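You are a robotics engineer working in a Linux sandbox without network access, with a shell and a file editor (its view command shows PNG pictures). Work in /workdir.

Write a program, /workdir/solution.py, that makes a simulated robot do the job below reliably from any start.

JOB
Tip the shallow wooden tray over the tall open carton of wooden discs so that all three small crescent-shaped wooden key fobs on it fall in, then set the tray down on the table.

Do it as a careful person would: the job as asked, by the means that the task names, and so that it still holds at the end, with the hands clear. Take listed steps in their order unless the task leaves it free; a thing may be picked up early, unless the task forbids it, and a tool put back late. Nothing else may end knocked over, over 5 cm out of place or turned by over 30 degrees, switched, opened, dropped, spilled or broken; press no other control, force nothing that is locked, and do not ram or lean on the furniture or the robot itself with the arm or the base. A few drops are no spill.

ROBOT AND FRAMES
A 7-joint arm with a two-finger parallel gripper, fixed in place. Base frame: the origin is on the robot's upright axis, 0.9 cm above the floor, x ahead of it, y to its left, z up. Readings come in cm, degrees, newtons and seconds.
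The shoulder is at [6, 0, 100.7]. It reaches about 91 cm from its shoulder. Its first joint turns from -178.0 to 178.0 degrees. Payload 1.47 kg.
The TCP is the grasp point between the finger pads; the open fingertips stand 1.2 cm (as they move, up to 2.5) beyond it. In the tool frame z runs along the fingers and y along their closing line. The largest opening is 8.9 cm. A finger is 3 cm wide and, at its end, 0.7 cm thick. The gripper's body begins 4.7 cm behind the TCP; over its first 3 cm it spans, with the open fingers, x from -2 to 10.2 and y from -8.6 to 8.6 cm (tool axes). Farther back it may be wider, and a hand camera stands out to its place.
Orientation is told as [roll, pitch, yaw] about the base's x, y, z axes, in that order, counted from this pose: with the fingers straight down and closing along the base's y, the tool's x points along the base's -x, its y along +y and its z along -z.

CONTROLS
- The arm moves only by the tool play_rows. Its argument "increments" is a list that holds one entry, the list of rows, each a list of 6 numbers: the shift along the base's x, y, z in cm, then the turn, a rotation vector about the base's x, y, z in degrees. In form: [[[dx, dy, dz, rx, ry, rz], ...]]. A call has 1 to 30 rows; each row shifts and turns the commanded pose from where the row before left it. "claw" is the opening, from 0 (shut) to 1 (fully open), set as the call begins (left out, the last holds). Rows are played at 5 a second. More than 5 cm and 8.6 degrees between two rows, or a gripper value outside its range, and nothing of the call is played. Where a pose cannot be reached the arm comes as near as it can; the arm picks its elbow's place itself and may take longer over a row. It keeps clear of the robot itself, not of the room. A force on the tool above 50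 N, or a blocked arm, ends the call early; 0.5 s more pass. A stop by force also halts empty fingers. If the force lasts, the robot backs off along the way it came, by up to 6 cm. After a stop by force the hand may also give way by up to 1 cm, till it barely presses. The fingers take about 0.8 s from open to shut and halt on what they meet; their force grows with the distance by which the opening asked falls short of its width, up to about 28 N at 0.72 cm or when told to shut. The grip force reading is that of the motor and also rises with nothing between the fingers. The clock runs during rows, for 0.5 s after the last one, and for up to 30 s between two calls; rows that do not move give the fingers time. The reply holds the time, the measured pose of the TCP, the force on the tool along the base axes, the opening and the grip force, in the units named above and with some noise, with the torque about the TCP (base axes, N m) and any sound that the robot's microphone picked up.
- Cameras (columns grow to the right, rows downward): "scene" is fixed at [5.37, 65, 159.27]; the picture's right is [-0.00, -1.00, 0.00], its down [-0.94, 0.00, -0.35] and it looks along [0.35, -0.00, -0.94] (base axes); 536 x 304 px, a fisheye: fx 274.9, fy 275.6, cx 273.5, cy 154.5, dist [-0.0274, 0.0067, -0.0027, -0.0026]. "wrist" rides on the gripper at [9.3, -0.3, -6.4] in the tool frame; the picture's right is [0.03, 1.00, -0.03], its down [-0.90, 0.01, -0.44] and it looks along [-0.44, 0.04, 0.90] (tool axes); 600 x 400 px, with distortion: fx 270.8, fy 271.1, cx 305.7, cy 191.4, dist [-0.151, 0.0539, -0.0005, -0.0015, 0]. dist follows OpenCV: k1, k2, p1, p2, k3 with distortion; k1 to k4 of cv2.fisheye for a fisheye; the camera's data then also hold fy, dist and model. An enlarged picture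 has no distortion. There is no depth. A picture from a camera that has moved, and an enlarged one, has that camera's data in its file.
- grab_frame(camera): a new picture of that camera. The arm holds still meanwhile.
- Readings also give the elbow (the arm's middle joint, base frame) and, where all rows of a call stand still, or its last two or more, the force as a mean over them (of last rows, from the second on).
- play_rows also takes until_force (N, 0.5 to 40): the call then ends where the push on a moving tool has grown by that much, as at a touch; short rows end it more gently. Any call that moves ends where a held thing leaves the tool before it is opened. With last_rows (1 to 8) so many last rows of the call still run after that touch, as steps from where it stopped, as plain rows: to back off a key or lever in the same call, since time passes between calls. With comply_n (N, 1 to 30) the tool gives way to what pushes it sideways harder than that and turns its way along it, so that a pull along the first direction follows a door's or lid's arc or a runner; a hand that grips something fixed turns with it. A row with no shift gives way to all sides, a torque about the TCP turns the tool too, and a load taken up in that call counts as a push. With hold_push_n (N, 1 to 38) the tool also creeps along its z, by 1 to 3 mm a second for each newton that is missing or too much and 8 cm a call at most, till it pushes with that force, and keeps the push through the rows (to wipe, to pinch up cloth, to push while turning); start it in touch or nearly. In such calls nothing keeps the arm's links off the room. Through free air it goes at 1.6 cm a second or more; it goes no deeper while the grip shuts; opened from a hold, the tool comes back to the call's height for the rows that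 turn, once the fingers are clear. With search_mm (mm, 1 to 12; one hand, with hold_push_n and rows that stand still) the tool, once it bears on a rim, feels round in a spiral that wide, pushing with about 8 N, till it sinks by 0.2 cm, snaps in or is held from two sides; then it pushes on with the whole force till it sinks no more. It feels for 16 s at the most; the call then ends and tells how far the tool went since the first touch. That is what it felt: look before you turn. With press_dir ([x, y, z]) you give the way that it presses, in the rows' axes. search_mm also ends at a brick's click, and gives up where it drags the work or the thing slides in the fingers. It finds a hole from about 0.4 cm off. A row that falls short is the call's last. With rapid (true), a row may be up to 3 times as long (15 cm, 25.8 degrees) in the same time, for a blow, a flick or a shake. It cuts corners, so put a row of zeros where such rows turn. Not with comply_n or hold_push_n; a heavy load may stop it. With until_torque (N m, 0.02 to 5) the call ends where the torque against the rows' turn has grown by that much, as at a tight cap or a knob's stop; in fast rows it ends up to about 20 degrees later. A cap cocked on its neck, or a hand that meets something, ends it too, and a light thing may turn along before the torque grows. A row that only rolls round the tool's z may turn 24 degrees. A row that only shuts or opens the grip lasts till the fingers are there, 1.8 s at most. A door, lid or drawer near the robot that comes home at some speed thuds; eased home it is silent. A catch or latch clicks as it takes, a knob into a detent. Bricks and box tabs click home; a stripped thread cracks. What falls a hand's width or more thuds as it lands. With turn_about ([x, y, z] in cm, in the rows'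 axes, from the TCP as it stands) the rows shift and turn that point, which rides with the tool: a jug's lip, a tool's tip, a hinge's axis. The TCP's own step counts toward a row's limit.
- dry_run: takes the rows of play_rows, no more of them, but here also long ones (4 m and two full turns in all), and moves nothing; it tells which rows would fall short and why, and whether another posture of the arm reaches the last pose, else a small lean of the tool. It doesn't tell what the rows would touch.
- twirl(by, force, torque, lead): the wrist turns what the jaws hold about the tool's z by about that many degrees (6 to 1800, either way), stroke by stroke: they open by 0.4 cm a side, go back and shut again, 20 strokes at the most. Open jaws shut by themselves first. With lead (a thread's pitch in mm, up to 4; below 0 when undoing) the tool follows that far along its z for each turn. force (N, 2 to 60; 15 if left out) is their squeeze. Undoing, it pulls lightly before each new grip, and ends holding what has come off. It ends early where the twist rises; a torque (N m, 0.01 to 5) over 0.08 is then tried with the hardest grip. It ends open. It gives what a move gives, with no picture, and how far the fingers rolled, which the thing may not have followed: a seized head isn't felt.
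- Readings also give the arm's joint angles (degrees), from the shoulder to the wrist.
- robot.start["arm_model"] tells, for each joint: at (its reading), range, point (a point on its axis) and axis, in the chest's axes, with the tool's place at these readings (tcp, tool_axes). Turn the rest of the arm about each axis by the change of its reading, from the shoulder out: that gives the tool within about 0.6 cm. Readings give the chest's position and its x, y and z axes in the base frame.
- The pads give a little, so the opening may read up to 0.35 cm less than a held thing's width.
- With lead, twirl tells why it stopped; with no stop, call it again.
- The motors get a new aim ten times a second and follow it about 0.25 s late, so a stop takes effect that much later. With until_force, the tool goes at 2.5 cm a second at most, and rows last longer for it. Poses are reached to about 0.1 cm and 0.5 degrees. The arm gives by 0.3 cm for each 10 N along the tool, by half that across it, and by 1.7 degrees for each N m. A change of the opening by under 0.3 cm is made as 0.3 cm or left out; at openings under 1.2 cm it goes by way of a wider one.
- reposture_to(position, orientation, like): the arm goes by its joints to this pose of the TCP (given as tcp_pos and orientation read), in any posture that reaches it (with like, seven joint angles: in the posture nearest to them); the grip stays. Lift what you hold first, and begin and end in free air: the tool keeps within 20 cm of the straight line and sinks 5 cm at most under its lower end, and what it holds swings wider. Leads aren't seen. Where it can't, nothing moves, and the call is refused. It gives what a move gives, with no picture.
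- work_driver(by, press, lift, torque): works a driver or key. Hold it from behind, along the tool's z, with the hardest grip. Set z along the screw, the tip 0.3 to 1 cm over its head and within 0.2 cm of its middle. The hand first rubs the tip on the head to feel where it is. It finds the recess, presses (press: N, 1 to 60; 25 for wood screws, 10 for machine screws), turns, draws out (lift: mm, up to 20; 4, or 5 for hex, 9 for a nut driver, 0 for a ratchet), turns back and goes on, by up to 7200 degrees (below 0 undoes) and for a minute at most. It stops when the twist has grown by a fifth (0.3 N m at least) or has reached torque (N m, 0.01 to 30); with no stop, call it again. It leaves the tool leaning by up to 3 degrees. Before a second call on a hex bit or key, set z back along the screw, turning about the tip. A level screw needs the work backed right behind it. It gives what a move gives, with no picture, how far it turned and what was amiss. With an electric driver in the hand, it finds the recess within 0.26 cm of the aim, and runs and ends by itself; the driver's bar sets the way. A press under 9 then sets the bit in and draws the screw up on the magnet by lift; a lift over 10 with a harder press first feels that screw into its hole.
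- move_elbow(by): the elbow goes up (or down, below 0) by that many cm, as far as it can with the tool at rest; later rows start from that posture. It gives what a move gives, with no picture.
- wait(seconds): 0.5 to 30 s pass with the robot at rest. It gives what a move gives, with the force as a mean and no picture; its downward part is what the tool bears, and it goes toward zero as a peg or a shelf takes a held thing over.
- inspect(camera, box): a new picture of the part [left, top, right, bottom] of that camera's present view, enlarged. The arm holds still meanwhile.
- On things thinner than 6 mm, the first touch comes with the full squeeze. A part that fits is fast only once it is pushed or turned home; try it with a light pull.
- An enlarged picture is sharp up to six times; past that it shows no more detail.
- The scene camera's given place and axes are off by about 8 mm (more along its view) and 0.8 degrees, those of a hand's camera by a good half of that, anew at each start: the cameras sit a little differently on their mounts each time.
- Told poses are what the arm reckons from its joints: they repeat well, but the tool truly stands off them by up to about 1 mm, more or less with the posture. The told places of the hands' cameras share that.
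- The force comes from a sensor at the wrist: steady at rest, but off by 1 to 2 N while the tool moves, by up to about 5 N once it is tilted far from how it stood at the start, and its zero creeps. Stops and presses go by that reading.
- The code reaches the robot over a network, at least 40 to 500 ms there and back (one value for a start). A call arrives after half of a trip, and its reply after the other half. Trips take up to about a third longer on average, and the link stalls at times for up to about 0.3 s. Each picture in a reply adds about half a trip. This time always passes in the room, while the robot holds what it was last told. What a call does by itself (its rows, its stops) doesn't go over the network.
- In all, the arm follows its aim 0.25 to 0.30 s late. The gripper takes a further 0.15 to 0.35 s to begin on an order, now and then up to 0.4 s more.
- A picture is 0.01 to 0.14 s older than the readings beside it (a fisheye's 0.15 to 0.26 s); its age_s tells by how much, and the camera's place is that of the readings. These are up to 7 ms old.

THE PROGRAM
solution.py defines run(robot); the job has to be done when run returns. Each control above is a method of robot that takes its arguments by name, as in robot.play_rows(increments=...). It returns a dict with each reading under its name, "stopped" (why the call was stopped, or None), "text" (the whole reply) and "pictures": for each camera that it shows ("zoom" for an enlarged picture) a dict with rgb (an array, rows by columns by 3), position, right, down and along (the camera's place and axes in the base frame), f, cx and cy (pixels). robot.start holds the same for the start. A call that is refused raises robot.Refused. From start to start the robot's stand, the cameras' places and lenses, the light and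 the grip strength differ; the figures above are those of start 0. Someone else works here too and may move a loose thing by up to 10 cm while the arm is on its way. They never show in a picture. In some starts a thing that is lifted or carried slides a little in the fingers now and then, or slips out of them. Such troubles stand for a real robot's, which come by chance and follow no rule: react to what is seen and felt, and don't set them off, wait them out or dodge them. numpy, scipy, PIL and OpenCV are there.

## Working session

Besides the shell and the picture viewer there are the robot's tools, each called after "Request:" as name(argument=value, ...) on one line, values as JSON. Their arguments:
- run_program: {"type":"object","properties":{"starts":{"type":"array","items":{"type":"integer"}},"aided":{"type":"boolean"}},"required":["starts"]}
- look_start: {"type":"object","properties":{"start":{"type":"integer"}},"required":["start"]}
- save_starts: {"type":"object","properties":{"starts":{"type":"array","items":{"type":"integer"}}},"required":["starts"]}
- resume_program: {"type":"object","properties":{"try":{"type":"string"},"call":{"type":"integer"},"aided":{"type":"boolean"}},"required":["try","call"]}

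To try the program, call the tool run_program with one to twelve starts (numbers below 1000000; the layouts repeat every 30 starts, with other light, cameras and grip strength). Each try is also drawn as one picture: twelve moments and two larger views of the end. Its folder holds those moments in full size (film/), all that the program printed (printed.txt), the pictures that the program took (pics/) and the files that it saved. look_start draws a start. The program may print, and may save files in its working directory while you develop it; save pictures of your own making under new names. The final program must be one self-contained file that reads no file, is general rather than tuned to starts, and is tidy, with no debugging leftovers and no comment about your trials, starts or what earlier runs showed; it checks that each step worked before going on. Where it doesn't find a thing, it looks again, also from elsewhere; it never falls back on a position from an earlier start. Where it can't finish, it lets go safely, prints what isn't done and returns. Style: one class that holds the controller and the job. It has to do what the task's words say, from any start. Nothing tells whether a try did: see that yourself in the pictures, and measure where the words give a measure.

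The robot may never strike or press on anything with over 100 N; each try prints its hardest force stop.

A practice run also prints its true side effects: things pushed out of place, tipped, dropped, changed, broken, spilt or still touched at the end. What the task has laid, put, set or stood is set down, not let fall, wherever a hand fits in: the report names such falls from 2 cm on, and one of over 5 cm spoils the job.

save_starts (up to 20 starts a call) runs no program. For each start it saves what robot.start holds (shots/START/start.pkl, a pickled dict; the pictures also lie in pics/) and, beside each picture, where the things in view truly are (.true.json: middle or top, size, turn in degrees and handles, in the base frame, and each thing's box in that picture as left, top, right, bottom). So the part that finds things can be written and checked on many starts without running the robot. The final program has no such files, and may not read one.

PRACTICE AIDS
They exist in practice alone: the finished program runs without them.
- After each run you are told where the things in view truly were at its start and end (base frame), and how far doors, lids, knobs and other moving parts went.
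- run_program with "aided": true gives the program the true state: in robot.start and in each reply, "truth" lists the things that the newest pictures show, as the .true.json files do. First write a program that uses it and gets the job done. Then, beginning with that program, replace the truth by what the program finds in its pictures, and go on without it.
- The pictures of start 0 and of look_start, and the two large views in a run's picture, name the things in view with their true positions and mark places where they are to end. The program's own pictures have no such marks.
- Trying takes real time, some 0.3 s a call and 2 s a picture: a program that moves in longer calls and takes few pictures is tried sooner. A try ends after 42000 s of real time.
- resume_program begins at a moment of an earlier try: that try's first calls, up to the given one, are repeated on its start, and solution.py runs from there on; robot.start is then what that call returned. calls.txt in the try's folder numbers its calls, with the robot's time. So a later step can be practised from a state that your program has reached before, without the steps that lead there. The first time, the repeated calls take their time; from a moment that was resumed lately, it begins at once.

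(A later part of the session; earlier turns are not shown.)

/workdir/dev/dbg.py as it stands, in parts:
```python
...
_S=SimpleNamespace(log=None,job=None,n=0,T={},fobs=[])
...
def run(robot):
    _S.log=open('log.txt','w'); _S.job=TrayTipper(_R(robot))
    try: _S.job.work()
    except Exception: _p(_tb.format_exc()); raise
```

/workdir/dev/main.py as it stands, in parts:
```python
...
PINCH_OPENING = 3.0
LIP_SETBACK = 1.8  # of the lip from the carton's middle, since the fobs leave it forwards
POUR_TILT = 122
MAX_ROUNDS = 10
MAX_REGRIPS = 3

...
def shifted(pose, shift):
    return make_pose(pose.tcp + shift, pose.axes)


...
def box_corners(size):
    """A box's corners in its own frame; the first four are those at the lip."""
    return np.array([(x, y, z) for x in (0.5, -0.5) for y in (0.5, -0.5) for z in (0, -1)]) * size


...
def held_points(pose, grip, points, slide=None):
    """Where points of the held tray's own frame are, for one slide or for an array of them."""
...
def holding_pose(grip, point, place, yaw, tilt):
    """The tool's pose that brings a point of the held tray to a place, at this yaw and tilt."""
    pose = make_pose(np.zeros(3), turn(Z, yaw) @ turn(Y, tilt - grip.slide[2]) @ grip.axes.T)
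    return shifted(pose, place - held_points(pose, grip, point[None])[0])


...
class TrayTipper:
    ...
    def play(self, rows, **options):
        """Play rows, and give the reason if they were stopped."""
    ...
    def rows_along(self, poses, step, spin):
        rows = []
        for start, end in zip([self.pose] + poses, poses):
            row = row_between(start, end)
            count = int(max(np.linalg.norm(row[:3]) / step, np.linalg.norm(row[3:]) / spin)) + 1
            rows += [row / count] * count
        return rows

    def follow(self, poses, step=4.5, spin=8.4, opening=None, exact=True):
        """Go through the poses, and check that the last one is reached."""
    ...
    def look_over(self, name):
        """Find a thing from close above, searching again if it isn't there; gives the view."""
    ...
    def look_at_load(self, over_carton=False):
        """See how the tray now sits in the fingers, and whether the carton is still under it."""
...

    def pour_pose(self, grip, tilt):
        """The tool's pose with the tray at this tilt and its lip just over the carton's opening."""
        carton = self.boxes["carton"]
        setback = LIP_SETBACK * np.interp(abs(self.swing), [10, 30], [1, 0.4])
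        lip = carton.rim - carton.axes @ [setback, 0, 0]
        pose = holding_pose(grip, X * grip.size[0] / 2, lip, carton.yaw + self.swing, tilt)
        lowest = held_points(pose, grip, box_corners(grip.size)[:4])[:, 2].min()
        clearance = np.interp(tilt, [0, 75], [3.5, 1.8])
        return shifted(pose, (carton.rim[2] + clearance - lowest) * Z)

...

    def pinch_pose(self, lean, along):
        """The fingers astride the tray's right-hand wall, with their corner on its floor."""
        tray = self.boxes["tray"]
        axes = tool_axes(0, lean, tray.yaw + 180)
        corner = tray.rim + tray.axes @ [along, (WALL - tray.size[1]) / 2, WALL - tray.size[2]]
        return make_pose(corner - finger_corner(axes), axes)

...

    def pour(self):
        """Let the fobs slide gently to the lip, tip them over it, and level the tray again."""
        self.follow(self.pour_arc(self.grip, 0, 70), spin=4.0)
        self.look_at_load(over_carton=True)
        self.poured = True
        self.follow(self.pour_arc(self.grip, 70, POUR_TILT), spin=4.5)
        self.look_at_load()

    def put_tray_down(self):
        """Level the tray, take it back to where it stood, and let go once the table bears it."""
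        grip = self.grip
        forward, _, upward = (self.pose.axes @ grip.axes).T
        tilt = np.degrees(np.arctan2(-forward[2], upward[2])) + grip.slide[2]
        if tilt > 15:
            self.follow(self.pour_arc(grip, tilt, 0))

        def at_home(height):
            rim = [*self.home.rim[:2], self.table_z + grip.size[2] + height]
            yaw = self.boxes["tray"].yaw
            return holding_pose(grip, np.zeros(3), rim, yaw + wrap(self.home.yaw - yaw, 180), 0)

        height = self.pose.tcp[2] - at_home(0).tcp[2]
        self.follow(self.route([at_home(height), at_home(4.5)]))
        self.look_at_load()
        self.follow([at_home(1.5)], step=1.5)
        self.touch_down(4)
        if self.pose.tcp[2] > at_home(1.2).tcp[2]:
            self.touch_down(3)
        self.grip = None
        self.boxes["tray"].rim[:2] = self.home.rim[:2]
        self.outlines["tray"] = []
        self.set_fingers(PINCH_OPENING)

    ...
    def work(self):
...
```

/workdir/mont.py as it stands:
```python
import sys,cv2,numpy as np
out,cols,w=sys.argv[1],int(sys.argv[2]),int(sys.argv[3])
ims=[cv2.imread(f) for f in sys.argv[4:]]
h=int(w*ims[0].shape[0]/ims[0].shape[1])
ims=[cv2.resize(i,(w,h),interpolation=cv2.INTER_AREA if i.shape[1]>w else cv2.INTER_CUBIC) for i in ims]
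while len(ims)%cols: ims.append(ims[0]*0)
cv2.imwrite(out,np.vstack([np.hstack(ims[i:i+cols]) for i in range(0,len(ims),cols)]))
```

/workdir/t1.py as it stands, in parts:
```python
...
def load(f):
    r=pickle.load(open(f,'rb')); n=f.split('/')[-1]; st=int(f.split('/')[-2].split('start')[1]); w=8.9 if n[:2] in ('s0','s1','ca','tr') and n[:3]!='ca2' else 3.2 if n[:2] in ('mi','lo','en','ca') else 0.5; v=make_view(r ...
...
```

View /workdir/runs/008_start1/film.png

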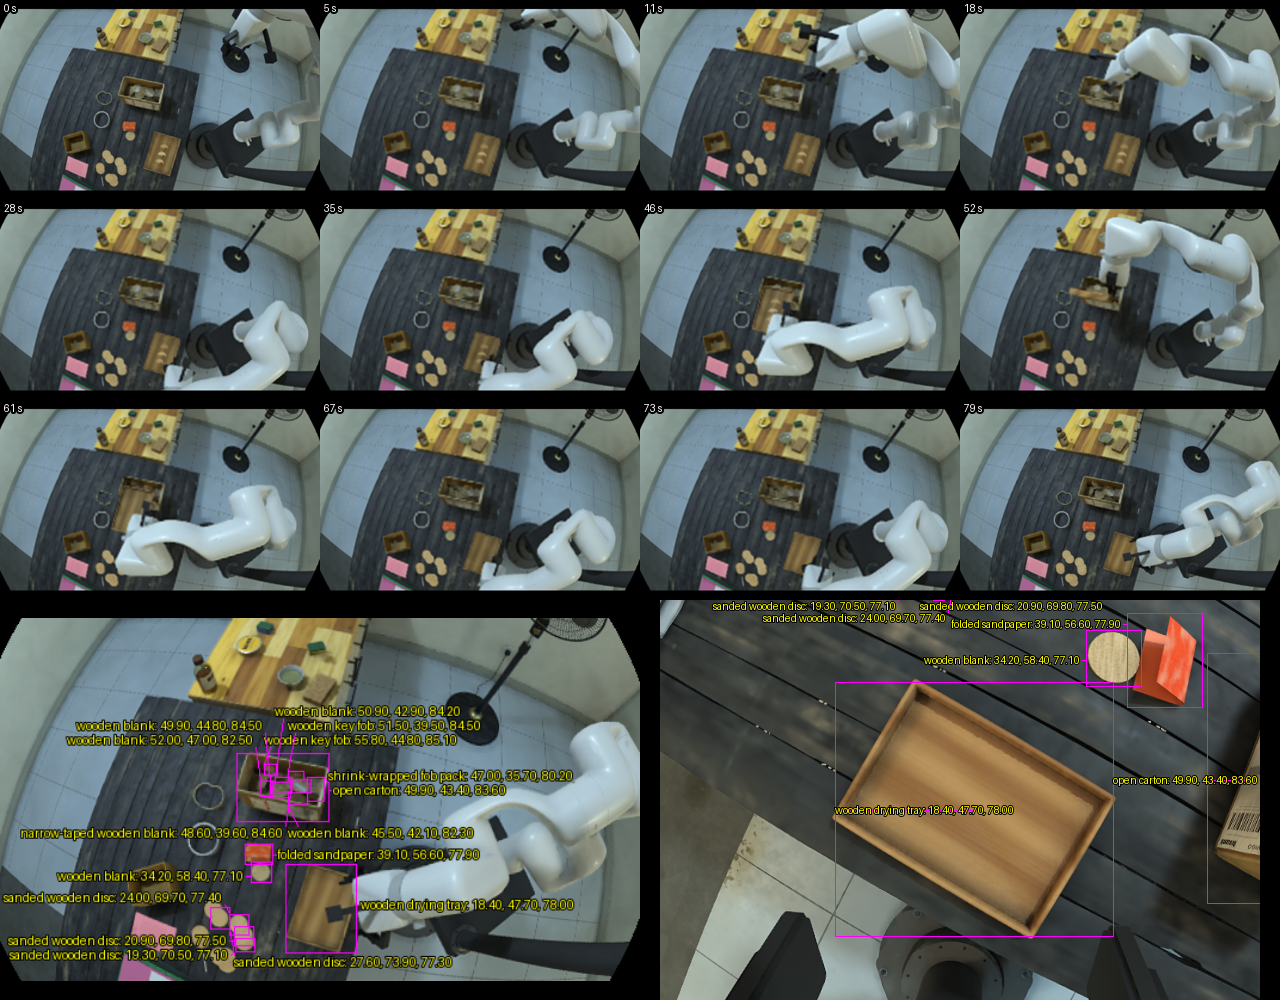

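```bash
cd /workdir && cat > heap.py <<'EOF'
import pickle,sys,numpy as np,glob
from types import SimpleNamespace
np.set_printoptions(precision=1,suppress=True,linewidth=200)
for f in sys.argv[1:]:
    d=pickle.load(open(f,'rb'))
    T=d['truth']; c=[t for t in T if t['name']=='open carton']
    if not c: print(f,'no carton'); continue
    c=c[0]; rim=np.r_[c['centre'][:2],c['foot_top_z'][1]]; a=np.radians(c['yaw'])
    A=np.array([[np.cos(a),-np.sin(a),0],[np.sin(a),np.cos(a),0],[0,0,1]])
    print(f)
    for t in T:
        l=(np.array(t['centre'])-rim)@A
        if abs(l[0])<6 and abs(l[1])<11 and t['name'] not in('open carton','wooden drying tray'):
            print('  %-30s'%t['name'],l,t['size'],'yaw',t['yaw']-c['yaw'],'tilt',t['tilt'],np.array(t['foot_top_z'])-rim[2])
EOF
python3 heap.py runs/008_start1/05_v.pkl runs/008_start1/13_v.pkl runs/008_start7/05_v.pkl runs/008_start7/31_v.pkl; ls runs/008_start1/pics; python3 mont.py /tmp/m.png 2 700 runs/008_start1/pics/*0{05,11,12,13}*.png
```

```text
runs/008_start1/05_v.pkl
  white tape strip               [ 0.4 -3.9 -5.4] [3.6, 1.2, 0.0] yaw 66.0 tilt 22 [-5.7 -5.1]
  narrow-taped wooden blank      [ 1.2 -3.5 -5.7] [5.0, 5.0, 0.3] yaw 0.0 tilt 22 [-7.1 -4.3]
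  wooden blank                   [ 1.8 -2.  -6.3] [5.0, 5.0, 0.3] yaw 71.0 tilt 22 [-7.5 -5. ]
  wooden blank                   [ 2.4 -3.  -6.3] [5.0, 5.0, 0.3] yaw 38.0 tilt 22 [-7.7 -5. ]
  wooden blank                   [-0.9  1.1 -5.9] [5.0, 5.0, 0.3] yaw 208.0 tilt 16 [-7.  -4.8]
  white tape strip               [ 1.7  2.8 -5.3] [3.4, 1.5, 0.0] yaw 2.0 tilt 17 [-5.8 -4.8]
  wooden blank                   [ 1.1  0.2 -6.2] [5.0, 5.0, 0.3] yaw 74.0 tilt 22 [-7.5 -4.9]
  wooden blank                   [ 2.  -0.8 -6.4] [5.0, 5.0, 0.3] yaw 135.0 tilt 22 [-7.6 -5.2]
  wide-taped wooden blank        [ 1.9  3.1 -5.5] [5.0, 5.0, 0.3] yaw -2.0 tilt 17 [-6.4 -4.7]
  wooden blank                   [ 0.4 -0.8 -7.5] [5.0, 5.0, 0.3] yaw 56.0 tilt 12 [-8.4 -6.6]
  wooden blank                   [-2.7 -3.7 -8. ] [5.0, 5.0, 0.3] yaw 97.0 tilt 42 [-10.4  -5.7]
runs/008_start1/13_v.pkl
  wooden key fob                 [ 3.7  4.8 -5.3] [4.2, 2.0, 0.8] yaw -90.0 tilt 48 [-7.2 -3.5]
  wooden key fob                 [ 3.8  8.1 -8.8] [4.2, 2.0, 0.8] yaw -90.0 tilt 40 [-10.4  -7.2]
  wooden key fob                 [ 3.7 -2.  -5.9] [4.2, 2.0, 0.8] yaw 94.0 tilt 148 [-6.9 -4.8]
  narrow-taped wooden blank      [ 1.4 -3.8 -5.8] [5.0, 5.0, 0.3] yaw 0.0 tilt 24 [-7.3 -4.3]
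  wide-taped wooden blank        [ 2.6  3.4 -5.5] [5.0, 5.0, 0.3] yaw -10.0 tilt 55 [-8.1 -3. ]
  wooden blank                   [-0.9  1.1 -5.9] [5.0, 5.0, 0.3] yaw 208.0 tilt 17 [-7.1 -4.8]
  wooden blank                   [-2.6 -3.8 -8.1] [5.0, 5.0, 0.3] yaw 96.0 tilt 42 [-10.4  -5.7]
  shrink-wrapped fob pack        [  2.6  -7.8 -10.2] [4.1, 4.3, 5.7] yaw 0.0 tilt 0 [-13.1  -7.4]
  wooden blank                   [-0.   7.7 -7. ] [5.0, 5.0, 0.3] yaw 26.0 tilt 27 [-8.7 -5.3]
runs/008_start7/05_v.pkl
  white tape strip               [ 0.4 -3.9 -5.3] [3.6, 1.2, 0.0] yaw 66.0 tilt 22 [-5.6 -5. ]
  narrow-taped wooden blank      [ 1.2 -3.6 -5.7] [5.0, 5.0, 0.3] yaw 0.0 tilt 22 [-7.1 -4.3]
  wooden blank                   [-2.6 -3.7 -8. ] [5.0, 5.0, 0.3] yaw 97.0 tilt 42 [-10.4  -5.6]
  wooden blank                   [-0.9  1.1 -5.9] [5.0, 5.0, 0.3] yaw 208.0 tilt 16 [-7.  -4.8]
  wooden blank                   [-2.5 -4.9 -8.9] [5.0, 5.0, 0.3] yaw 184.0 tilt 42 [-11.1  -6.7]
  wooden blank                   [ 1.8 -2.  -6.2] [5.0, 5.0, 0.3] yaw 71.0 tilt 22 [-7.5 -5. ]
  wooden blank                   [ 2.4 -3.  -6.3] [5.0, 5.0, 0.3] yaw 38.0 tilt 22 [-7.6 -5. ]
  wooden blank                   [ 1.1  0.2 -6.2] [5.0, 5.0, 0.3] yaw 75.0 tilt 22 [-7.5 -4.9]
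  wooden blank                   [ 2.  -0.8 -6.4] [5.0, 5.0, 0.3] yaw 136.0 tilt 22 [-7.6 -5.1]
  white tape strip               [ 1.8  2.8 -5.3] [3.4, 1.5, 0.0] yaw 2.0 tilt 17 [-5.8 -4.8]
  wooden blank                   [ 0.4 -0.8 -7.4] [5.0, 5.0, 0.3] yaw 57.0 tilt 12 [-8.3 -6.5]
runs/008_start7/31_v.pkl
  wooden key fob                 [ 2.6  1.7 -5.3] [4.2, 2.0, 0.8] yaw 162.0 tilt 153 [-6.7 -3.9]
  wooden key fob                 [ 3.4  5.4 -4.8] [4.2, 2.0, 0.8] yaw -58.0 tilt 73 [-7.1 -2.6]
  wooden key fob                 [ 2.8 -0.5 -5.4] [4.2, 2.0, 0.8] yaw 44.0 tilt 149 [-6.9 -3.9]
  white tape strip               [ 0.9 -4.  -5.4] [3.6, 1.2, 0.0] yaw 66.0 tilt 24 [-5.6 -5.1]
  narrow-taped wooden blank      [ 1.6 -3.7 -5.8] [5.0, 5.0, 0.3] yaw 0.0 tilt 24 [-7.3 -4.3]
  wooden blank                   [ 2.4 -3.1 -6.3] [5.0, 5.0, 0.3] yaw 40.0 tilt 24 [-7.9 -4.8]
  wooden blank                   [ 1.8 -2.1 -6.3] [5.0, 5.0, 0.3] yaw 71.0 tilt 24 [-7.5 -5. ]
  wooden blank                   [ 2.  -0.8 -6.4] [5.0, 5.0, 0.3] yaw 135.0 tilt 24 [-7.9 -5. ]
  wooden blank                   [ 1.1  0.2 -6.2] [5.0, 5.0, 0.3] yaw 75.0 tilt 24 [-7.5 -4.9]
  white tape strip               [ 2.   2.9 -5.5] [3.4, 1.5, 0.0] yaw 2.0 tilt 27 [-6.3 -4.6]
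  wooden blank                   [-0.9  1.1 -5.9] [5.0, 5.0, 0.3] yaw 208.0 tilt 17 [-7.  -4.7]
  wide-taped wooden blank        [ 2.   3.1 -5.7] [5.0, 5.0, 0.3] yaw -2.0 tilt 27 [-7.2 -4.3]
  wooden blank                   [-2.6 -3.8 -8. ] [5.0, 5.0, 0.3] yaw 97.0 tilt 42 [-10.4  -5.6]
  shrink-wrapped fob pack        [  2.7  -7.7 -10.2] [4.1, 4.3, 5.7] yaw 1.0 tilt 0 [-13.   -7.4]
000_scene.json
000_scene.png
000_wrist.json
000_wrist.png
004_wrist.json
004_wrist.png
007_wrist.json
007_wrist.png
011_wrist.json
011_wrist.png
014_wrist.json
014_wrist.png
018_wrist.json
018_wrist.png
021_wrist.json
021_wrist.png
026_wrist.json
026_wrist.png
028_wrist.json
028_wrist.png
034_wrist.json
034_wrist.png
038_wrist.json
038_wrist.png
041_wrist.json
041_wrist.png
044_wrist.json
044_wrist.png
046_wrist.json
046_wrist.png
050_wrist.json
050_wrist.png
059_wrist.json
059_wrist.png[ WARN:0@0.007] global loadsave.cpp:275 findDecoder imread_('runs/008_start1/pics/*005*.png'): can't open/read file: check file path/integrity
[ WARN:0@0.014] global loadsave.cpp:275 findDecoder imread_('runs/008_start1/pics/*012*.png'): can't open/read file: check file path/integrity
[ WARN:0@0.014] global loadsave.cpp:275 findDecoder imread_('runs/008_start1/pics/*013*.png'): can't open/read file: check file path/integrity
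Traceback (most recent call last):
  File "/workdir/mont.py", line 4, in <module>
    h=int(w*ims[0].shape[0]/ims[0].shape[1])
            ^^^^^^^^^^^^
AttributeError: 'NoneType' object has no attribute 'shape'
```

```bash
cd /workdir && P=runs/008_start1/pics; python3 mont.py /tmp/m.png 2 800 $P/018_wrist.png $P/041_wrist.png $P/044_wrist.png $P/046_wrist.png
```

```text
(no output)
```

View /tmp/m.png

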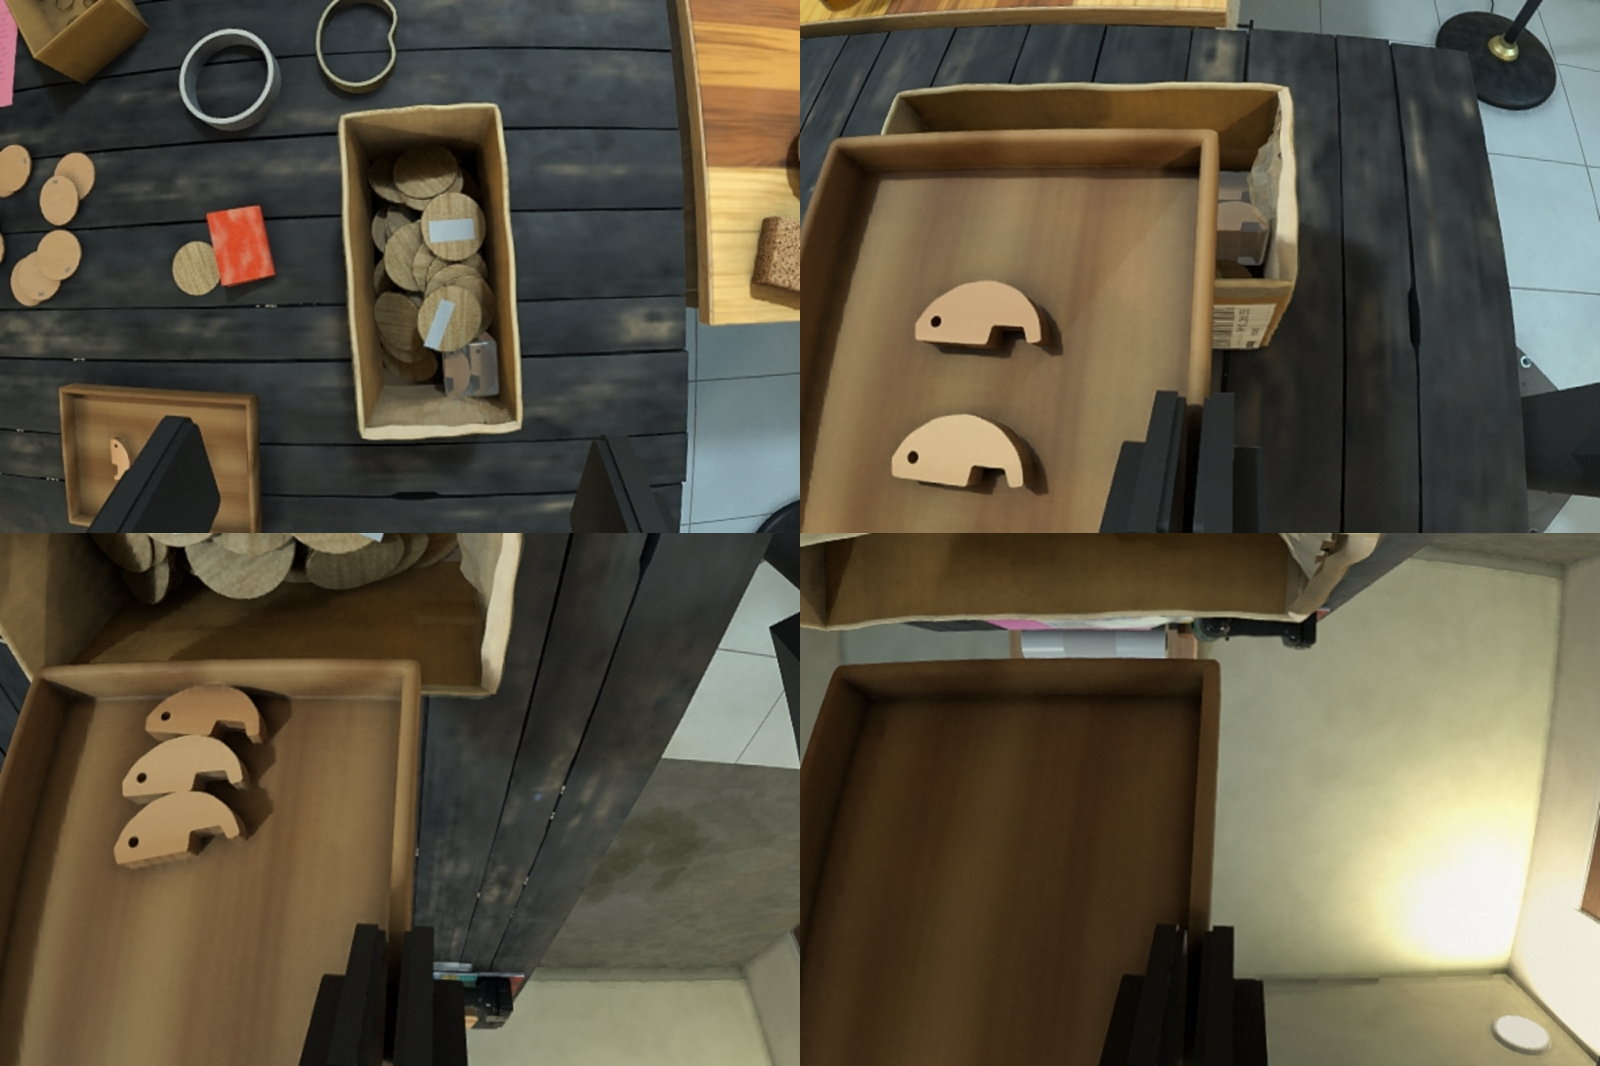

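```bash
cd /workdir && ls runs; ls runs/006_start3 | head -40; cat pk.py; cat runs/008_start1/calls.txt | sed -n 36,48p | cut -c1-150
```

```text
003_start0
004_start0
005_start1
005_start10
005_start11
005_start12
005_start2
005_start3
005_start4
005_start5
005_start6
005_start7
005_start8
005_start9
006_start12
006_start2
006_start3
006_start4
006_start5
006_start7
007_start0
008_start1
008_start7
ca.pkl
calls.txt
end.pkl
film
film.png
high.pkl
lift.pkl
lo0.pkl
log.txt
mid0.pkl
pics
post.pkl
pre.pkl
printed.txt
s0.pkl
s1.pkl
shut.pkl
solution.py
t125.pkl
t45.pkl
t90.pkl
tr.pkl
import sys,cv2,numpy as np,pickle
out,cols,w=sys.argv[1],int(sys.argv[2]),int(sys.argv[3])
ims=[]
for f in sys.argv[4:]:
    im=list(pickle.load(open(f,'rb'))['pictures'].values())[0]['rgb'][:,:,::-1]
    im=cv2.resize(im,(w,w*2//3),interpolation=cv2.INTER_AREA).copy(); cv2.putText(im,f[5:-4],(3,12),0,0.45,(0,255,255),1); ims.append(im)
while len(ims)%cols: ims.append(ims[0]*0)
cv2.imwrite(out,np.vstack([np.hstack(ims[i:i+cols]) for i in range(0,len(ims),cols)]))
36 52.2 s grab_frame
37 56.2 s play_rows
38 56.6 s grab_frame
39 61.2 s play_rows
40 64.1 s play_rows
41 64.4 s grab_frame
42 66.5 s play_rows
43 69.2 s play_rows
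44 71.5 s play_rows
45 73.4 s play_rows
46 73.8 s dry_run
47 77.8 s play_rows
48 78.2 s grab_frame
```

```bash
cd /workdir && cat > heap2.py <<'EOF'
import pickle,sys,numpy as np,glob,os
from types import SimpleNamespace
np.set_printoptions(precision=1,suppress=True,linewidth=200)
for r in sys.argv[1:]:
    fs=glob.glob(r+'/*.pkl'); ds=[pickle.load(open(f,'rb')) for f in sorted(fs)]
    if ds and 'clock' in ds[0] or any('pictures' in d for d in ds): ds=[d for _,d in sorted(zip([os.path.getmtime(f) for f in sorted(fs)],ds),key=lambda x:x[0])]
    c=None; hist={}; fobs=None
    for f,d in zip(sorted(fs),ds):
        for t in d.get('truth') or []:
            if t['name']=='open carton': c=t
    if not c: continue
    rim=np.r_[c['centre'][:2],c['foot_top_z'][1]]; a=np.radians(c['yaw'])
    A=np.array([[np.cos(a),-np.sin(a),0],[np.sin(a),np.cos(a),0],[0,0,1]])
    for d in ds:
        F=[]
        for t in d.get('truth') or []:
            l=np.round((np.array(t['centre'])-rim)@A,1)
            if 'taped' in t['name']: hist.setdefault(t['name'][:4],set()).add((t['tilt'],*l.tolist()))
            if 'key fob' in t['name'] and abs(l[0])<5.2 and l[2]<-2: F.append(l)
        if len(F)>len(fobs or []): fobs=F
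    print(r,c['size'],{k:(min(v),max(v)) for k,v in sorted(hist.items())},*(fobs or []))
EOF
python3 heap2.py runs/00[3-8]*
```

```text
runs/003_start0 [10.2, 20.6, 13.4] {'narr': ((22, 1.2, -3.5, -5.7), (22, 1.2, -3.5, -5.7)), 'wide': ((17, 1.9, 3.1, -5.5), (17, 1.9, 3.1, -5.5))}
runs/004_start0 [10.2, 20.6, 13.4] {'narr': ((22, 1.2, -3.5, -5.7), (24, 1.4, -3.6, -5.8)), 'wide': ((17, 1.9, 3.1, -5.5), (17, 1.9, 3.1, -5.5))} [ 2.8  2.1 -5.4] [ 3.7  3.8 -4.9] [ 3.7 -2.5 -5.9]
runs/005_start1 [10.2, 20.6, 13.4] {'narr': ((22, 1.2, -3.5, -5.7), (22, 1.2, -3.5, -5.7)), 'wide': ((17, 1.9, 3.1, -5.5), (17, 1.9, 3.1, -5.5))}
runs/005_start10 [10.2, 20.6, 13.4] {'narr': ((22, 1.2, -3.6, -5.7), (23, 2.4, -4.4, -6.2)), 'wide': ((17, 2.0, 3.1, -5.5), (25, 2.3, 3.2, -5.7))} [ 2.4  1.9 -5.2] [ 3.7  4.1 -5.8] [ 2.9 -1.2 -5.2]
runs/005_start11 [10.2, 20.6, 13.4] {'narr': ((22, 1.2, -3.6, -5.7), (24, 2.4, -4.2, -6.2)), 'wide': ((17, 2.0, 3.1, -5.5), (25, 2.5, 3.2, -5.8))} [-2.9  5.4 -6.2] [ 3.7  0.2 -5.8] [ 1.1 -0.  -4.7]
runs/005_start12 [10.2, 20.6, 13.4] {'narr': ((22, 1.1, -3.6, -5.7), (24, 2.3, -4.3, -6.2)), 'wide': ((17, 1.9, 3.1, -5.5), (26, 2.5, 3.3, -5.8))} [-1.6  4.6 -5.6] [ 0.8  8.9 -7. ] [ 2.6 -0.7 -5.4]
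runs/005_start2 [10.2, 20.6, 13.4] {'narr': ((22, 1.2, -3.5, -5.7), (23, 2.4, -4.5, -6.2)), 'wide': ((17, 2.0, 3.2, -5.5), (24, 2.3, 3.3, -5.6))} [ 3.6  1.1 -5.7] [ 0.4  8.  -6.5] [ -3.7  -8.3 -11.1]
runs/005_start3 [10.2, 20.6, 13.4] {'narr': ((0, 2.3, -6.8, -7.2), (22, -1.9, -4.2, -5.7)), 'wide': ((17, -1.0, 2.4, -5.5), (90, 4.6, 0.2, -10.5))} [-1.3 -4.6 -7.9] [-3.3  8.  -7.6] [ 3.8  4.6 -7.9]
runs/005_start4 [10.2, 20.6, 13.4] {'narr': ((22, 1.2, -3.5, -5.7), (22, 2.4, -4.5, -6.3)), 'wide': ((17, 1.9, 3.1, -5.5), (17, 1.9, 3.1, -5.5))} [ 4.   3.4 -6.8] [  4.1   8.9 -11. ] [ 1.2  0.1 -5. ]
runs/005_start5 [10.2, 20.6, 13.4] {'narr': ((22, 1.1, -3.6, -5.7), (32, 1.4, -4.8, -6.0)), 'wide': ((17, 1.9, 3.2, -5.5), (33, 2.2, 3.4, -6.6))} [-4.1  4.7 -7.9] [  3.7   8.6 -10.8] [ 4.2 -0.4 -4.9]
runs/005_start6 [10.2, 20.6, 13.4] {'narr': ((22, 1.2, -3.5, -5.7), (23, 1.6, -3.7, -5.8)), 'wide': ((17, 1.9, 3.1, -5.5), (24, 2.2, 3.2, -5.7))} [-0.5  0.8 -4.8] [ 3.8  1.3 -5.9] [ 1.6  0.2 -4.3]
runs/005_start7 [10.2, 20.6, 13.4] {'narr': ((22, 1.2, -3.6, -5.7), (23, 2.3, -4.5, -6.2)), 'wide': ((16, 1.9, 3.1, -5.6), (32, 2.5, 3.6, -5.8))} [ 4.4 -3.  -5.5] [ 0.8  9.  -7. ] [-0.2  0.6 -4.8]
runs/005_start8 [10.2, 20.6, 13.4] {'narr': ((22, 1.2, -3.5, -5.7), (22, 1.2, -3.5, -5.7)), 'wide': ((17, 1.9, 3.2, -5.5), (17, 1.9, 3.2, -5.5))}
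runs/005_start9 [10.2, 20.6, 13.4] {'narr': ((22, 1.2, -3.6, -5.7), (24, 2.5, -4.3, -6.2)), 'wide': ((17, 1.9, 3.1, -5.5), (26, 2.2, 3.2, -5.6))} [-0.1 -0.1 -4.7] [ 3.8  0.9 -5.8] [ 3.8  3.3 -5.1]
runs/006_start12 [10.2, 20.6, 13.4] {'narr': ((22, 1.1, -3.6, -5.7), (24, 2.3, -4.2, -6.2)), 'wide': ((17, 1.9, 3.1, -5.5), (23, 2.2, 3.2, -5.7))} [-3.2  5.  -6.7] [ 4.1  3.3 -5.3] [ 2.7  0.2 -5.5]
runs/006_start2 [10.2, 20.6, 13.4] {'narr': ((22, 1.2, -3.5, -5.7), (23, 1.2, -3.6, -5.6)), 'wide': ((17, 2.0, 3.2, -5.5), (22, 2.2, 3.3, -5.7))} [ 3.5 -0.7 -5.7] [ 3.1  2.8 -4.8] [ 0.8  0.4 -4.6]
runs/006_start3 [10.2, 20.6, 13.4] {'narr': ((22, 1.2, -3.5, -5.7), (22, 1.2, -3.5, -5.7)), 'wide': ((17, 1.9, 3.1, -5.5), (17, 1.9, 3.1, -5.5))}
runs/006_start4 [10.2, 20.6, 13.4] {'narr': ((22, 1.2, -3.5, -5.7), (22, 1.2, -3.5, -5.7)), 'wide': ((17, 1.9, 3.1, -5.5), (17, 1.9, 3.1, -5.5))} [ 3.7  1.8 -4.7] [ 3.7  0.5 -5.1]
runs/006_start5 [10.2, 20.6, 13.4] {'narr': ((22, 1.2, -3.5, -5.7), (22, 1.2, -3.5, -5.7)), 'wide': ((17, 1.9, 3.2, -5.5), (17, 1.9, 3.2, -5.5))} [ 3.7  1.1 -5.8] [-0.2  9.2 -6.6] [ -3.7  -8.2 -11.2]
runs/006_start7 [10.2, 20.6, 13.4] {'narr': ((21, 2.4, -5.5, -6.3), (22, 1.2, -3.6, -5.7)), 'wide': ((17, 1.9, 3.2, -5.5), (23, 2.4, 3.2, -5.9))} [ 2.6  2.6 -5.3] [ 2.6  9.1 -6.7] [ 3.1 -0.  -5.1]
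runs/008_start1 [10.2, 20.6, 13.4] {'narr': ((22, 1.2, -3.5, -5.7), (24, 1.4, -3.8, -5.8)), 'wide': ((17, 1.9, 3.1, -5.5), (55, 2.6, 3.4, -5.5))} [ 3.7  4.8 -5.3] [ 3.8  8.1 -8.8] [ 3.7 -2.  -5.9]
runs/008_start7 [10.2, 20.6, 13.4] {'narr': ((22, 1.2, -3.6, -5.7), (24, 1.6, -3.7, -5.8)), 'wide': ((17, 1.9, 3.2, -5.5), (27, 2.0, 3.1, -5.7))} [ 2.6  1.7 -5.3] [ 3.4  5.4 -4.8] [ 2.8 -0.5 -5.4]
```

```bash
cd /workdir && python3 - <<'EOF'
import pickle,glob,os
rows=[]
for f in glob.glob('runs/005_start3/*.pkl'):
    d=pickle.load(open(f,'rb'))
    rows.append((os.path.basename(f),[(t['name'][:8],t['centre'],t['yaw'],t['tilt']) for t in d.get('truth') or [] if t['name'] in('open carton','wooden drying tray','wide-taped wooden blank')]))
for r in sorted(rows): print(r)
EOF
cut -c1-200 runs/005_start3/log.txt | tail -30
```

```text
('ca.pkl', [('wooden d', [19.8, 56.1, 78.9], -36.0, 0), ('open car', [50.9, 49.7, 84.5], -42.0, 0), ('wide-tap', [54.4, 50.7, 85.7], -44.0, 17)])
('ca2.pkl', [('wooden d', [34.0, 62.1, 79.1], -45.0, 2), ('open car', [53.6, 48.2, 84.5], -41.0, 0)])
('end.pkl', [('wooden d', [34.0, 62.1, 79.1], -45.0, 2), ('open car', [53.6, 48.2, 84.5], -41.0, 0)])
('high.pkl', [('wooden d', [19.8, 56.1, 95.1], -36.0, 2), ('open car', [50.9, 49.7, 84.5], -42.0, 0)])
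('lift.pkl', [('wooden d', [19.8, 56.1, 81.6], -36.0, 1), ('open car', [50.9, 49.7, 84.5], -42.0, 0)])
('lo0.pkl', [('wooden d', [19.8, 56.1, 78.9], -36.0, 0), ('open car', [50.9, 49.7, 84.5], -42.0, 0)])
('post.pkl', [('wooden d', [34.0, 62.1, 79.1], -45.0, 2), ('open car', [53.6, 48.2, 84.5], -41.0, 0)])
('pre.pkl', [('wooden d', [42.1, 58.0, 92.3], -41.0, 7), ('open car', [53.6, 48.2, 84.5], -41.0, 0)])
('s0.pkl', [('wooden d', [19.8, 56.1, 78.9], -36.0, 0), ('open car', [50.9, 49.7, 84.5], -42.0, 0)])
('s1.pkl', [('wooden d', [19.8, 56.1, 78.9], -36.0, 0), ('open car', [50.9, 49.7, 84.5], -42.0, 0)])
('shut.pkl', [('wooden d', [19.8, 56.0, 78.9], -36.0, 0), ('open car', [50.9, 49.7, 84.5], -42.0, 0)])
('t125.pkl', [('wooden d', [52.2, 48.5, 101.6], 139.0, 120), ('open car', [53.6, 48.2, 84.5], -41.0, 0), ('wide-tap', [57.2, 45.4, 80.7], 50.0, 90)])
('t45.pkl', [('wooden d', [41.9, 58.4, 98.8], -38.0, 57), ('open car', [53.6, 48.2, 84.5], -41.0, 0), ('wide-tap', [57.2, 45.4, 80.7], 50.0, 90)])
('tr.pkl', [('wooden d', [19.8, 56.1, 78.9], -36.0, 0), ('open car', [50.9, 49.7, 84.5], -42.0, 0)])
       tray [19.8, 56.0, 78.9] -36 0 | rton [50.9, 49.7, 84.5] -42 0 |  fob [19.8, 56.0, 78.7] 54 0 |  fob [16.6, 58.4, 78.7] 54 0 |  fob [23.1, 53.6, 78.7] 54 0
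lift 25.2 [11.59, 61.26, 84.38] [0.0, 25.1, -126.1] F [-0.6, -0.3, -1.2] M [0.11, 0.01, -0.03] w 0.52 23.0 J [80.7, 25.5, 6.3, 111.4, -37.5, 26.3, 63.5] None 
       tray [19.8, 56.1, 81.6] -36 1 | rton [50.9, 49.7, 84.5] -42 0 |  fob [19.9, 56.1, 81.4] 54 1 |  fob [16.6, 58.4, 81.5] 54 1 |  fob [23.1, 53.7, 81.4] 54 1
lift 27.3 [11.53, 61.28, 90.37] [0.0, 25.1, -126.1] F [-0.9, -0.2, -1.4] M [0.1, -0.03, -0.04] w 0.52 22.6 J [78.5, 19.6, 9.9, 109.8, -31.5, 33.4, 57.3] None 
       tray [19.8, 56.2, 87.1] -36 2 | rton [50.9, 49.7, 84.5] -42 0 |  fob [19.9, 56.2, 86.9] 54 2 |  fob [16.6, 58.5, 87.0] 54 2 |  fob [23.1, 53.8, 86.7] 54 2
lift 29.3 [11.57, 61.22, 98.41] [0.0, 25.1, -126.1] F [-0.5, -0.8, -1.4] M [0.18, 0.02, -0.01] w 0.52 22.5 J [76.8, 13.8, 12.8, 104.6, -25.0, 43.6, 50.3] None 
       tray [19.8, 56.1, 95.1] -36 2 | rton [50.9, 49.7, 84.5] -42 0 |  fob [19.9, 56.1, 94.9] 54 2 |  fob [16.6, 58.4, 95.0] 54 2 |  fob [23.2, 53.8, 94.7] 54 2
pre 32.5 [34.4, 63.72, 96.76] [0.2, 24.9, -131.7] F [-0.7, -0.3, -1.1] M [0.1, 0.01, -0.02] w 0.56 23.2 J [61.1, 29.1, 8.6, 86.1, -18.5, 42.8, 30.8] None 
       tray [42.1, 58.0, 92.3] -41 7 | rton [53.6, 48.2, 84.5] -41 0 |  fob [42.1, 58.0, 92.1] 50 7 |  fob [39.1, 60.6, 92.5] 50 7 |  fob [45.2, 55.4, 91.7] 50 7
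th45 36.0 [39.32, 59.35, 109.37] [-47.7, 17.7, -150.2] F [-1.6, 0.8, -1.2] M [-0.06, -0.12, -0.16] w 0.56 22.9 J [25.5, 20.6, 31.6, 90.0, 39.4, 45.2, -7.0] None 
       tray [41.9, 58.4, 98.8] -38 57 | rton [53.6, 48.2, 84.5] -41 0 |  fob [44.1, 54.1, 91.6] 67 57 |  fob [45.8, 58.0, 93.2] 56 57 |  fob [46.9, 57.6, 91.5] 47 57
['mean force: [-1.47, 0.63, -1.01]']
       tray [41.9, 58.4, 98.8] -38 57 | rton [53.6, 48.2, 84.5] -41 0 |  fob [44.1, 54.1, 91.6] 67 57 |  fob [45.8, 58.0, 93.2] 56 57 |  fob [46.9, 57.6, 91.5] 47 57
th90 39.6 [49.76, 49.94, 112.39] [-90.3, 0.2, -156.9] F [-1.8, 0.7, -0.8] M [-0.09, -0.06, -0.22] w 0.52 22.9 J [1.9, 33.8, 36.0, 86.9, 77.2, 73.0, -25.3] None 
       tray [47.2, 53.2, 102.6] 137 92 | rton [53.6, 48.2, 84.5] -41 0 |  fob [45.9, 52.2, 94.1] 53 93 |  fob [56.3, 56.3, 83.8] 41 30 |  fob [48.3, 55.4, 94.1] 53 92
['mean force: [-1.9, 0.71, -0.61]']
th125 43.2 [57.68, 42.73, 108.13] [-122.6, -13.6, -152.9] F [-2.8, 0.3, -0.8] M [-0.07, 0.13, -0.34] w 0.52 23.1 J [-6.0, 56.9, 39.4, 80.8, 89.4, 89.9, -24.4] None 
       tray [52.2, 48.5, 101.6] 139 120 | rton [53.6, 48.2, 84.5] -41 0 |  fob [49.6, 45.6, 83.3] 43 95 |  fob [56.3, 56.4, 83.6] 41 34 |  fob [59.5, 49.2, 83.3] 49 128
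['mean force: [-2.68, 0.26, -0.77]']
       tray [52.2, 48.5, 101.6] 139 120 | rton [53.6, 48.2, 84.5] -41 0 |  fob [49.6, 45.6, 83.3] 43 95 |  fob [56.3, 56.4, 83.6] 41 34 |  fob [59.5, 49.2, 83.3] 49 128
th0 48.4 [34.49, 63.82, 96.96] [0.1, 25.2, -131.6] F [-0.6, -0.4, 0.2] M [0.04, -0.08, -0.02] w 0.0 19.3 J [61.5, 29.0, 8.1, 86.0, -18.0, 42.5, 30.2] stopped in row 21: the held thing left the tool; t
       tray [34.0, 62.2, 79.1] -45 2 | rton [53.6, 48.2, 84.5] -41 0 |  fob [49.6, 45.6, 83.3] 43 95 |  fob [56.3, 56.4, 83.6] 41 34 |  fob [59.5, 49.2, 83.3] 49 128
['stopped in row 21: the held thing left the tool; the commanded pose is now the measured one']
       tray [34.0, 62.1, 79.1] -45 2 | rton [53.6, 48.2, 84.5] -41 0 |  fob [49.6, 45.6, 83.3] 43 95 |  fob [56.3, 56.4, 83.6] 41 34 |  fob [59.5, 49.2, 83.3] 49 128
 52.8 [11.75, 61.26, 83.54] [-0.1, 25.2, -125.9] F [-0.8, -0.4, 0.0] M [0.07, -0.11, -0.03] w 0.0 19.5 J [79.1, 26.5, 7.7, 111.4, -40.0, 25.5, 65.1] None 
       tray [34.0, 62.1, 79.1] -45 2 | rton [53.6, 48.2, 84.5] -41 0 |  fob [49.6, 45.6, 83.3] 43 95 |  fob [56.3, 56.4, 83.6] 41 34 |  fob [59.5, 49.2, 83.3] 49 128
down 55.5 [11.73, 61.33, 80.67] [-0.1, 25.3, -125.9] F [-0.6, 0.4, 1.4] M [0.1, -0.12, -0.01] w 0.0 19.6 J [80.6, 30.0, 5.4, 111.1, -43.3, 22.4, 68.6] None 
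       tray [34.0, 62.1, 79.1] -45 2 | rton [53.6, 48.2, 84.5] -41 0 |  fob [49.6, 45.6, 83.3] 43 95 |  fob [56.3, 56.4, 83.6] 41 34 |  fob [59.5, 49.2, 83.3] 49 128
ca2 62.8 [46.15, 44.19, 109.01] [0.0, 25.2, -131.5] F [-0.7, -0.7, 0.2] M [0.08, -0.08, -0.01] w 3.08 0.1 J [46.7, 3.9, 0.9, 101.3, 0.4, 49.6, -1.0] None 
       tray [34.0, 62.1, 79.1] -45 2 | rton [53.6, 48.2, 84.5] -41 0 |  fob [49.6, 45.6, 83.3] 43 95 |  fob [56.3, 56.4, 83.6] 41 34 |  fob [59.5, 49.2, 83.3] 49 128
```

```bash
cd /workdir && cp dev/main.py dev/main_v1.py && python3 - <<'EOF'
s=open('dev/main.py').read()
s=s.replace('''LIP_SETBACK = 1.8  # of the lip from the carton's middle, since the fobs leave it forwards
POUR_TILT = 122
''','''LIP_AIM = np.array([-1.0, -1.8, 0])  # from the carton's middle; the fobs leave the lip forwards
LIP_DEPTH = 2.8  # below the carton's rim, for a short fall that leaves the discs lying
POUR_TILT = 122
''')
a=s.index('    def pour_pose(self'); b=s.index('    def pinch_pose(self')
s=s[:a]+'''    def pour_pose(self, grip, tilt, height=None):
        """The tool's pose with the tray at this tilt and its lip so high over the carton's rim."""
        carton = self.boxes["carton"]
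        aim = LIP_AIM + X * min(-grip.size[1] / 2 * np.sin(np.radians(self.swing)), 1)
        pose = holding_pose(grip, X * grip.size[0] / 2, carton.rim + carton.axes @ aim,
                            carton.yaw + self.swing, tilt)
        lowest = held_points(pose, grip, box_corners(grip.size)[:4])[:, 2].min()
        if height is None:
            height = np.interp(tilt, [0, 60], [5.0, 1.8])
        return shifted(pose, (carton.rim[2] + height - lowest) * Z)

    def pour_arc(self, grip, start, end, height=None):
        tilts = np.linspace(start, end, int(abs(end - start) / 16) + 2)[1:]
        return [self.pour_pose(grip, tilt, height) for tilt in tilts]

'''+s[b:]
a=s.index('    def pour(self'); b=s.index('    def put_tray_down(self')
s=s[:a]+'''    def pour(self):
        """Let the fobs slide gently to the lip, tip them over it, and level the tray again."""
        grip = self.grip
        self.follow(self.pour_arc(grip, 0, 70), spin=4.0)
        self.look_at_load(over_carton=True)
        self.poured = True
        self.follow(self.pour_arc(grip, 70, 82), spin=4.0)
        height = -LIP_DEPTH
        if self.play(self.rows_along([self.pour_pose(grip, 82, height)], 0.4, 2), until_force=2.5):
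            height = 1.2
            self.follow([self.pour_pose(grip, 82, height)])
        self.follow(self.pour_arc(grip, 82, POUR_TILT, height), spin=POUR_SPIN)
        self.follow([self.pour_pose(grip, POUR_TILT)], step=1.0)
        self.look_at_load()

'''+s[b:]
s=s.replace('POUR_TILT = 122\n','POUR_TILT = 122\nPOUR_SPIN = 2.5\n')
open('dev/main.py','w').write(s)
d=open('dev/dbg.py').read()
d=d.replace('''    try: _S.job.work()
''','''    try:
        _S.job.work()
        if _S.T: _S.job.look_over('carton')
''')
open('dev/dbg.py','w').write(d)
EOF
cat > heap3.py <<'EOF'
import pickle,sys,numpy as np,glob,os,re
from types import SimpleNamespace
np.set_printoptions(precision=1,suppress=True,linewidth=200)
def things(f):
    T=pickle.load(open(f,'rb')).get('truth') or []
    c=[t for t in T if t['name']=='open carton']
    if not c: return []
    c=c[0]; rim=np.r_[c['centre'][:2],c['foot_top_z'][1]]; a=np.radians(c['yaw'])
    A=np.array([[np.cos(a),-np.sin(a),0],[np.sin(a),np.cos(a),0],[0,0,1]])
    out=[]
    for t in T:
        l=(np.array(t['centre'])-rim)@A
        if abs(l[0])<5.2 and abs(l[1])<10.5 and l[2]<0 and ('blank' in t['name'] or 'key fob' in t['name'] or 'pack' in t['name']): out.append((t['name'],l,t['tilt'],t['yaw']-c['yaw']))
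    return out
ref=[t for r in ('runs/008_start1','runs/008_start7') for i in range(1,12) for t in things(f'{r}/{i:02d}_v.pkl')]
for r in sorted(sys.argv[1:],key=lambda r:[int(x) for x in re.findall(r'\d+',r)]):
    fs=sorted(glob.glob(r+'/*_v.pkl')); end=things(fs[-1]); txt=''; worst=(0,0,0)
    for n,l,ti,y in end:
        if 'key fob' in n: continue
        c=[(np.linalg.norm(l-l0),abs(ti-t0),abs((y-y0+180)%360-180)) for n0,l0,t0,y0 in ref if n0==n]
        if not c: continue
        m=min(c,key=lambda m:m[0]*10+m[1]+m[2]/2)
        if 'taped' in n: txt+=' %s %.1f/%d/%d'%(n[:4],*m)
        else: worst=max(worst,m,key=lambda m:m[0]*10+m[1])
    print(r[5:],txt,' other %.1f/%d/%d'%worst,*[l for n,l,_,_ in end if 'key fob' in n])
EOF
cat dev/main.py dev/dbg.py > solution.py
```

```text
(no output)
```

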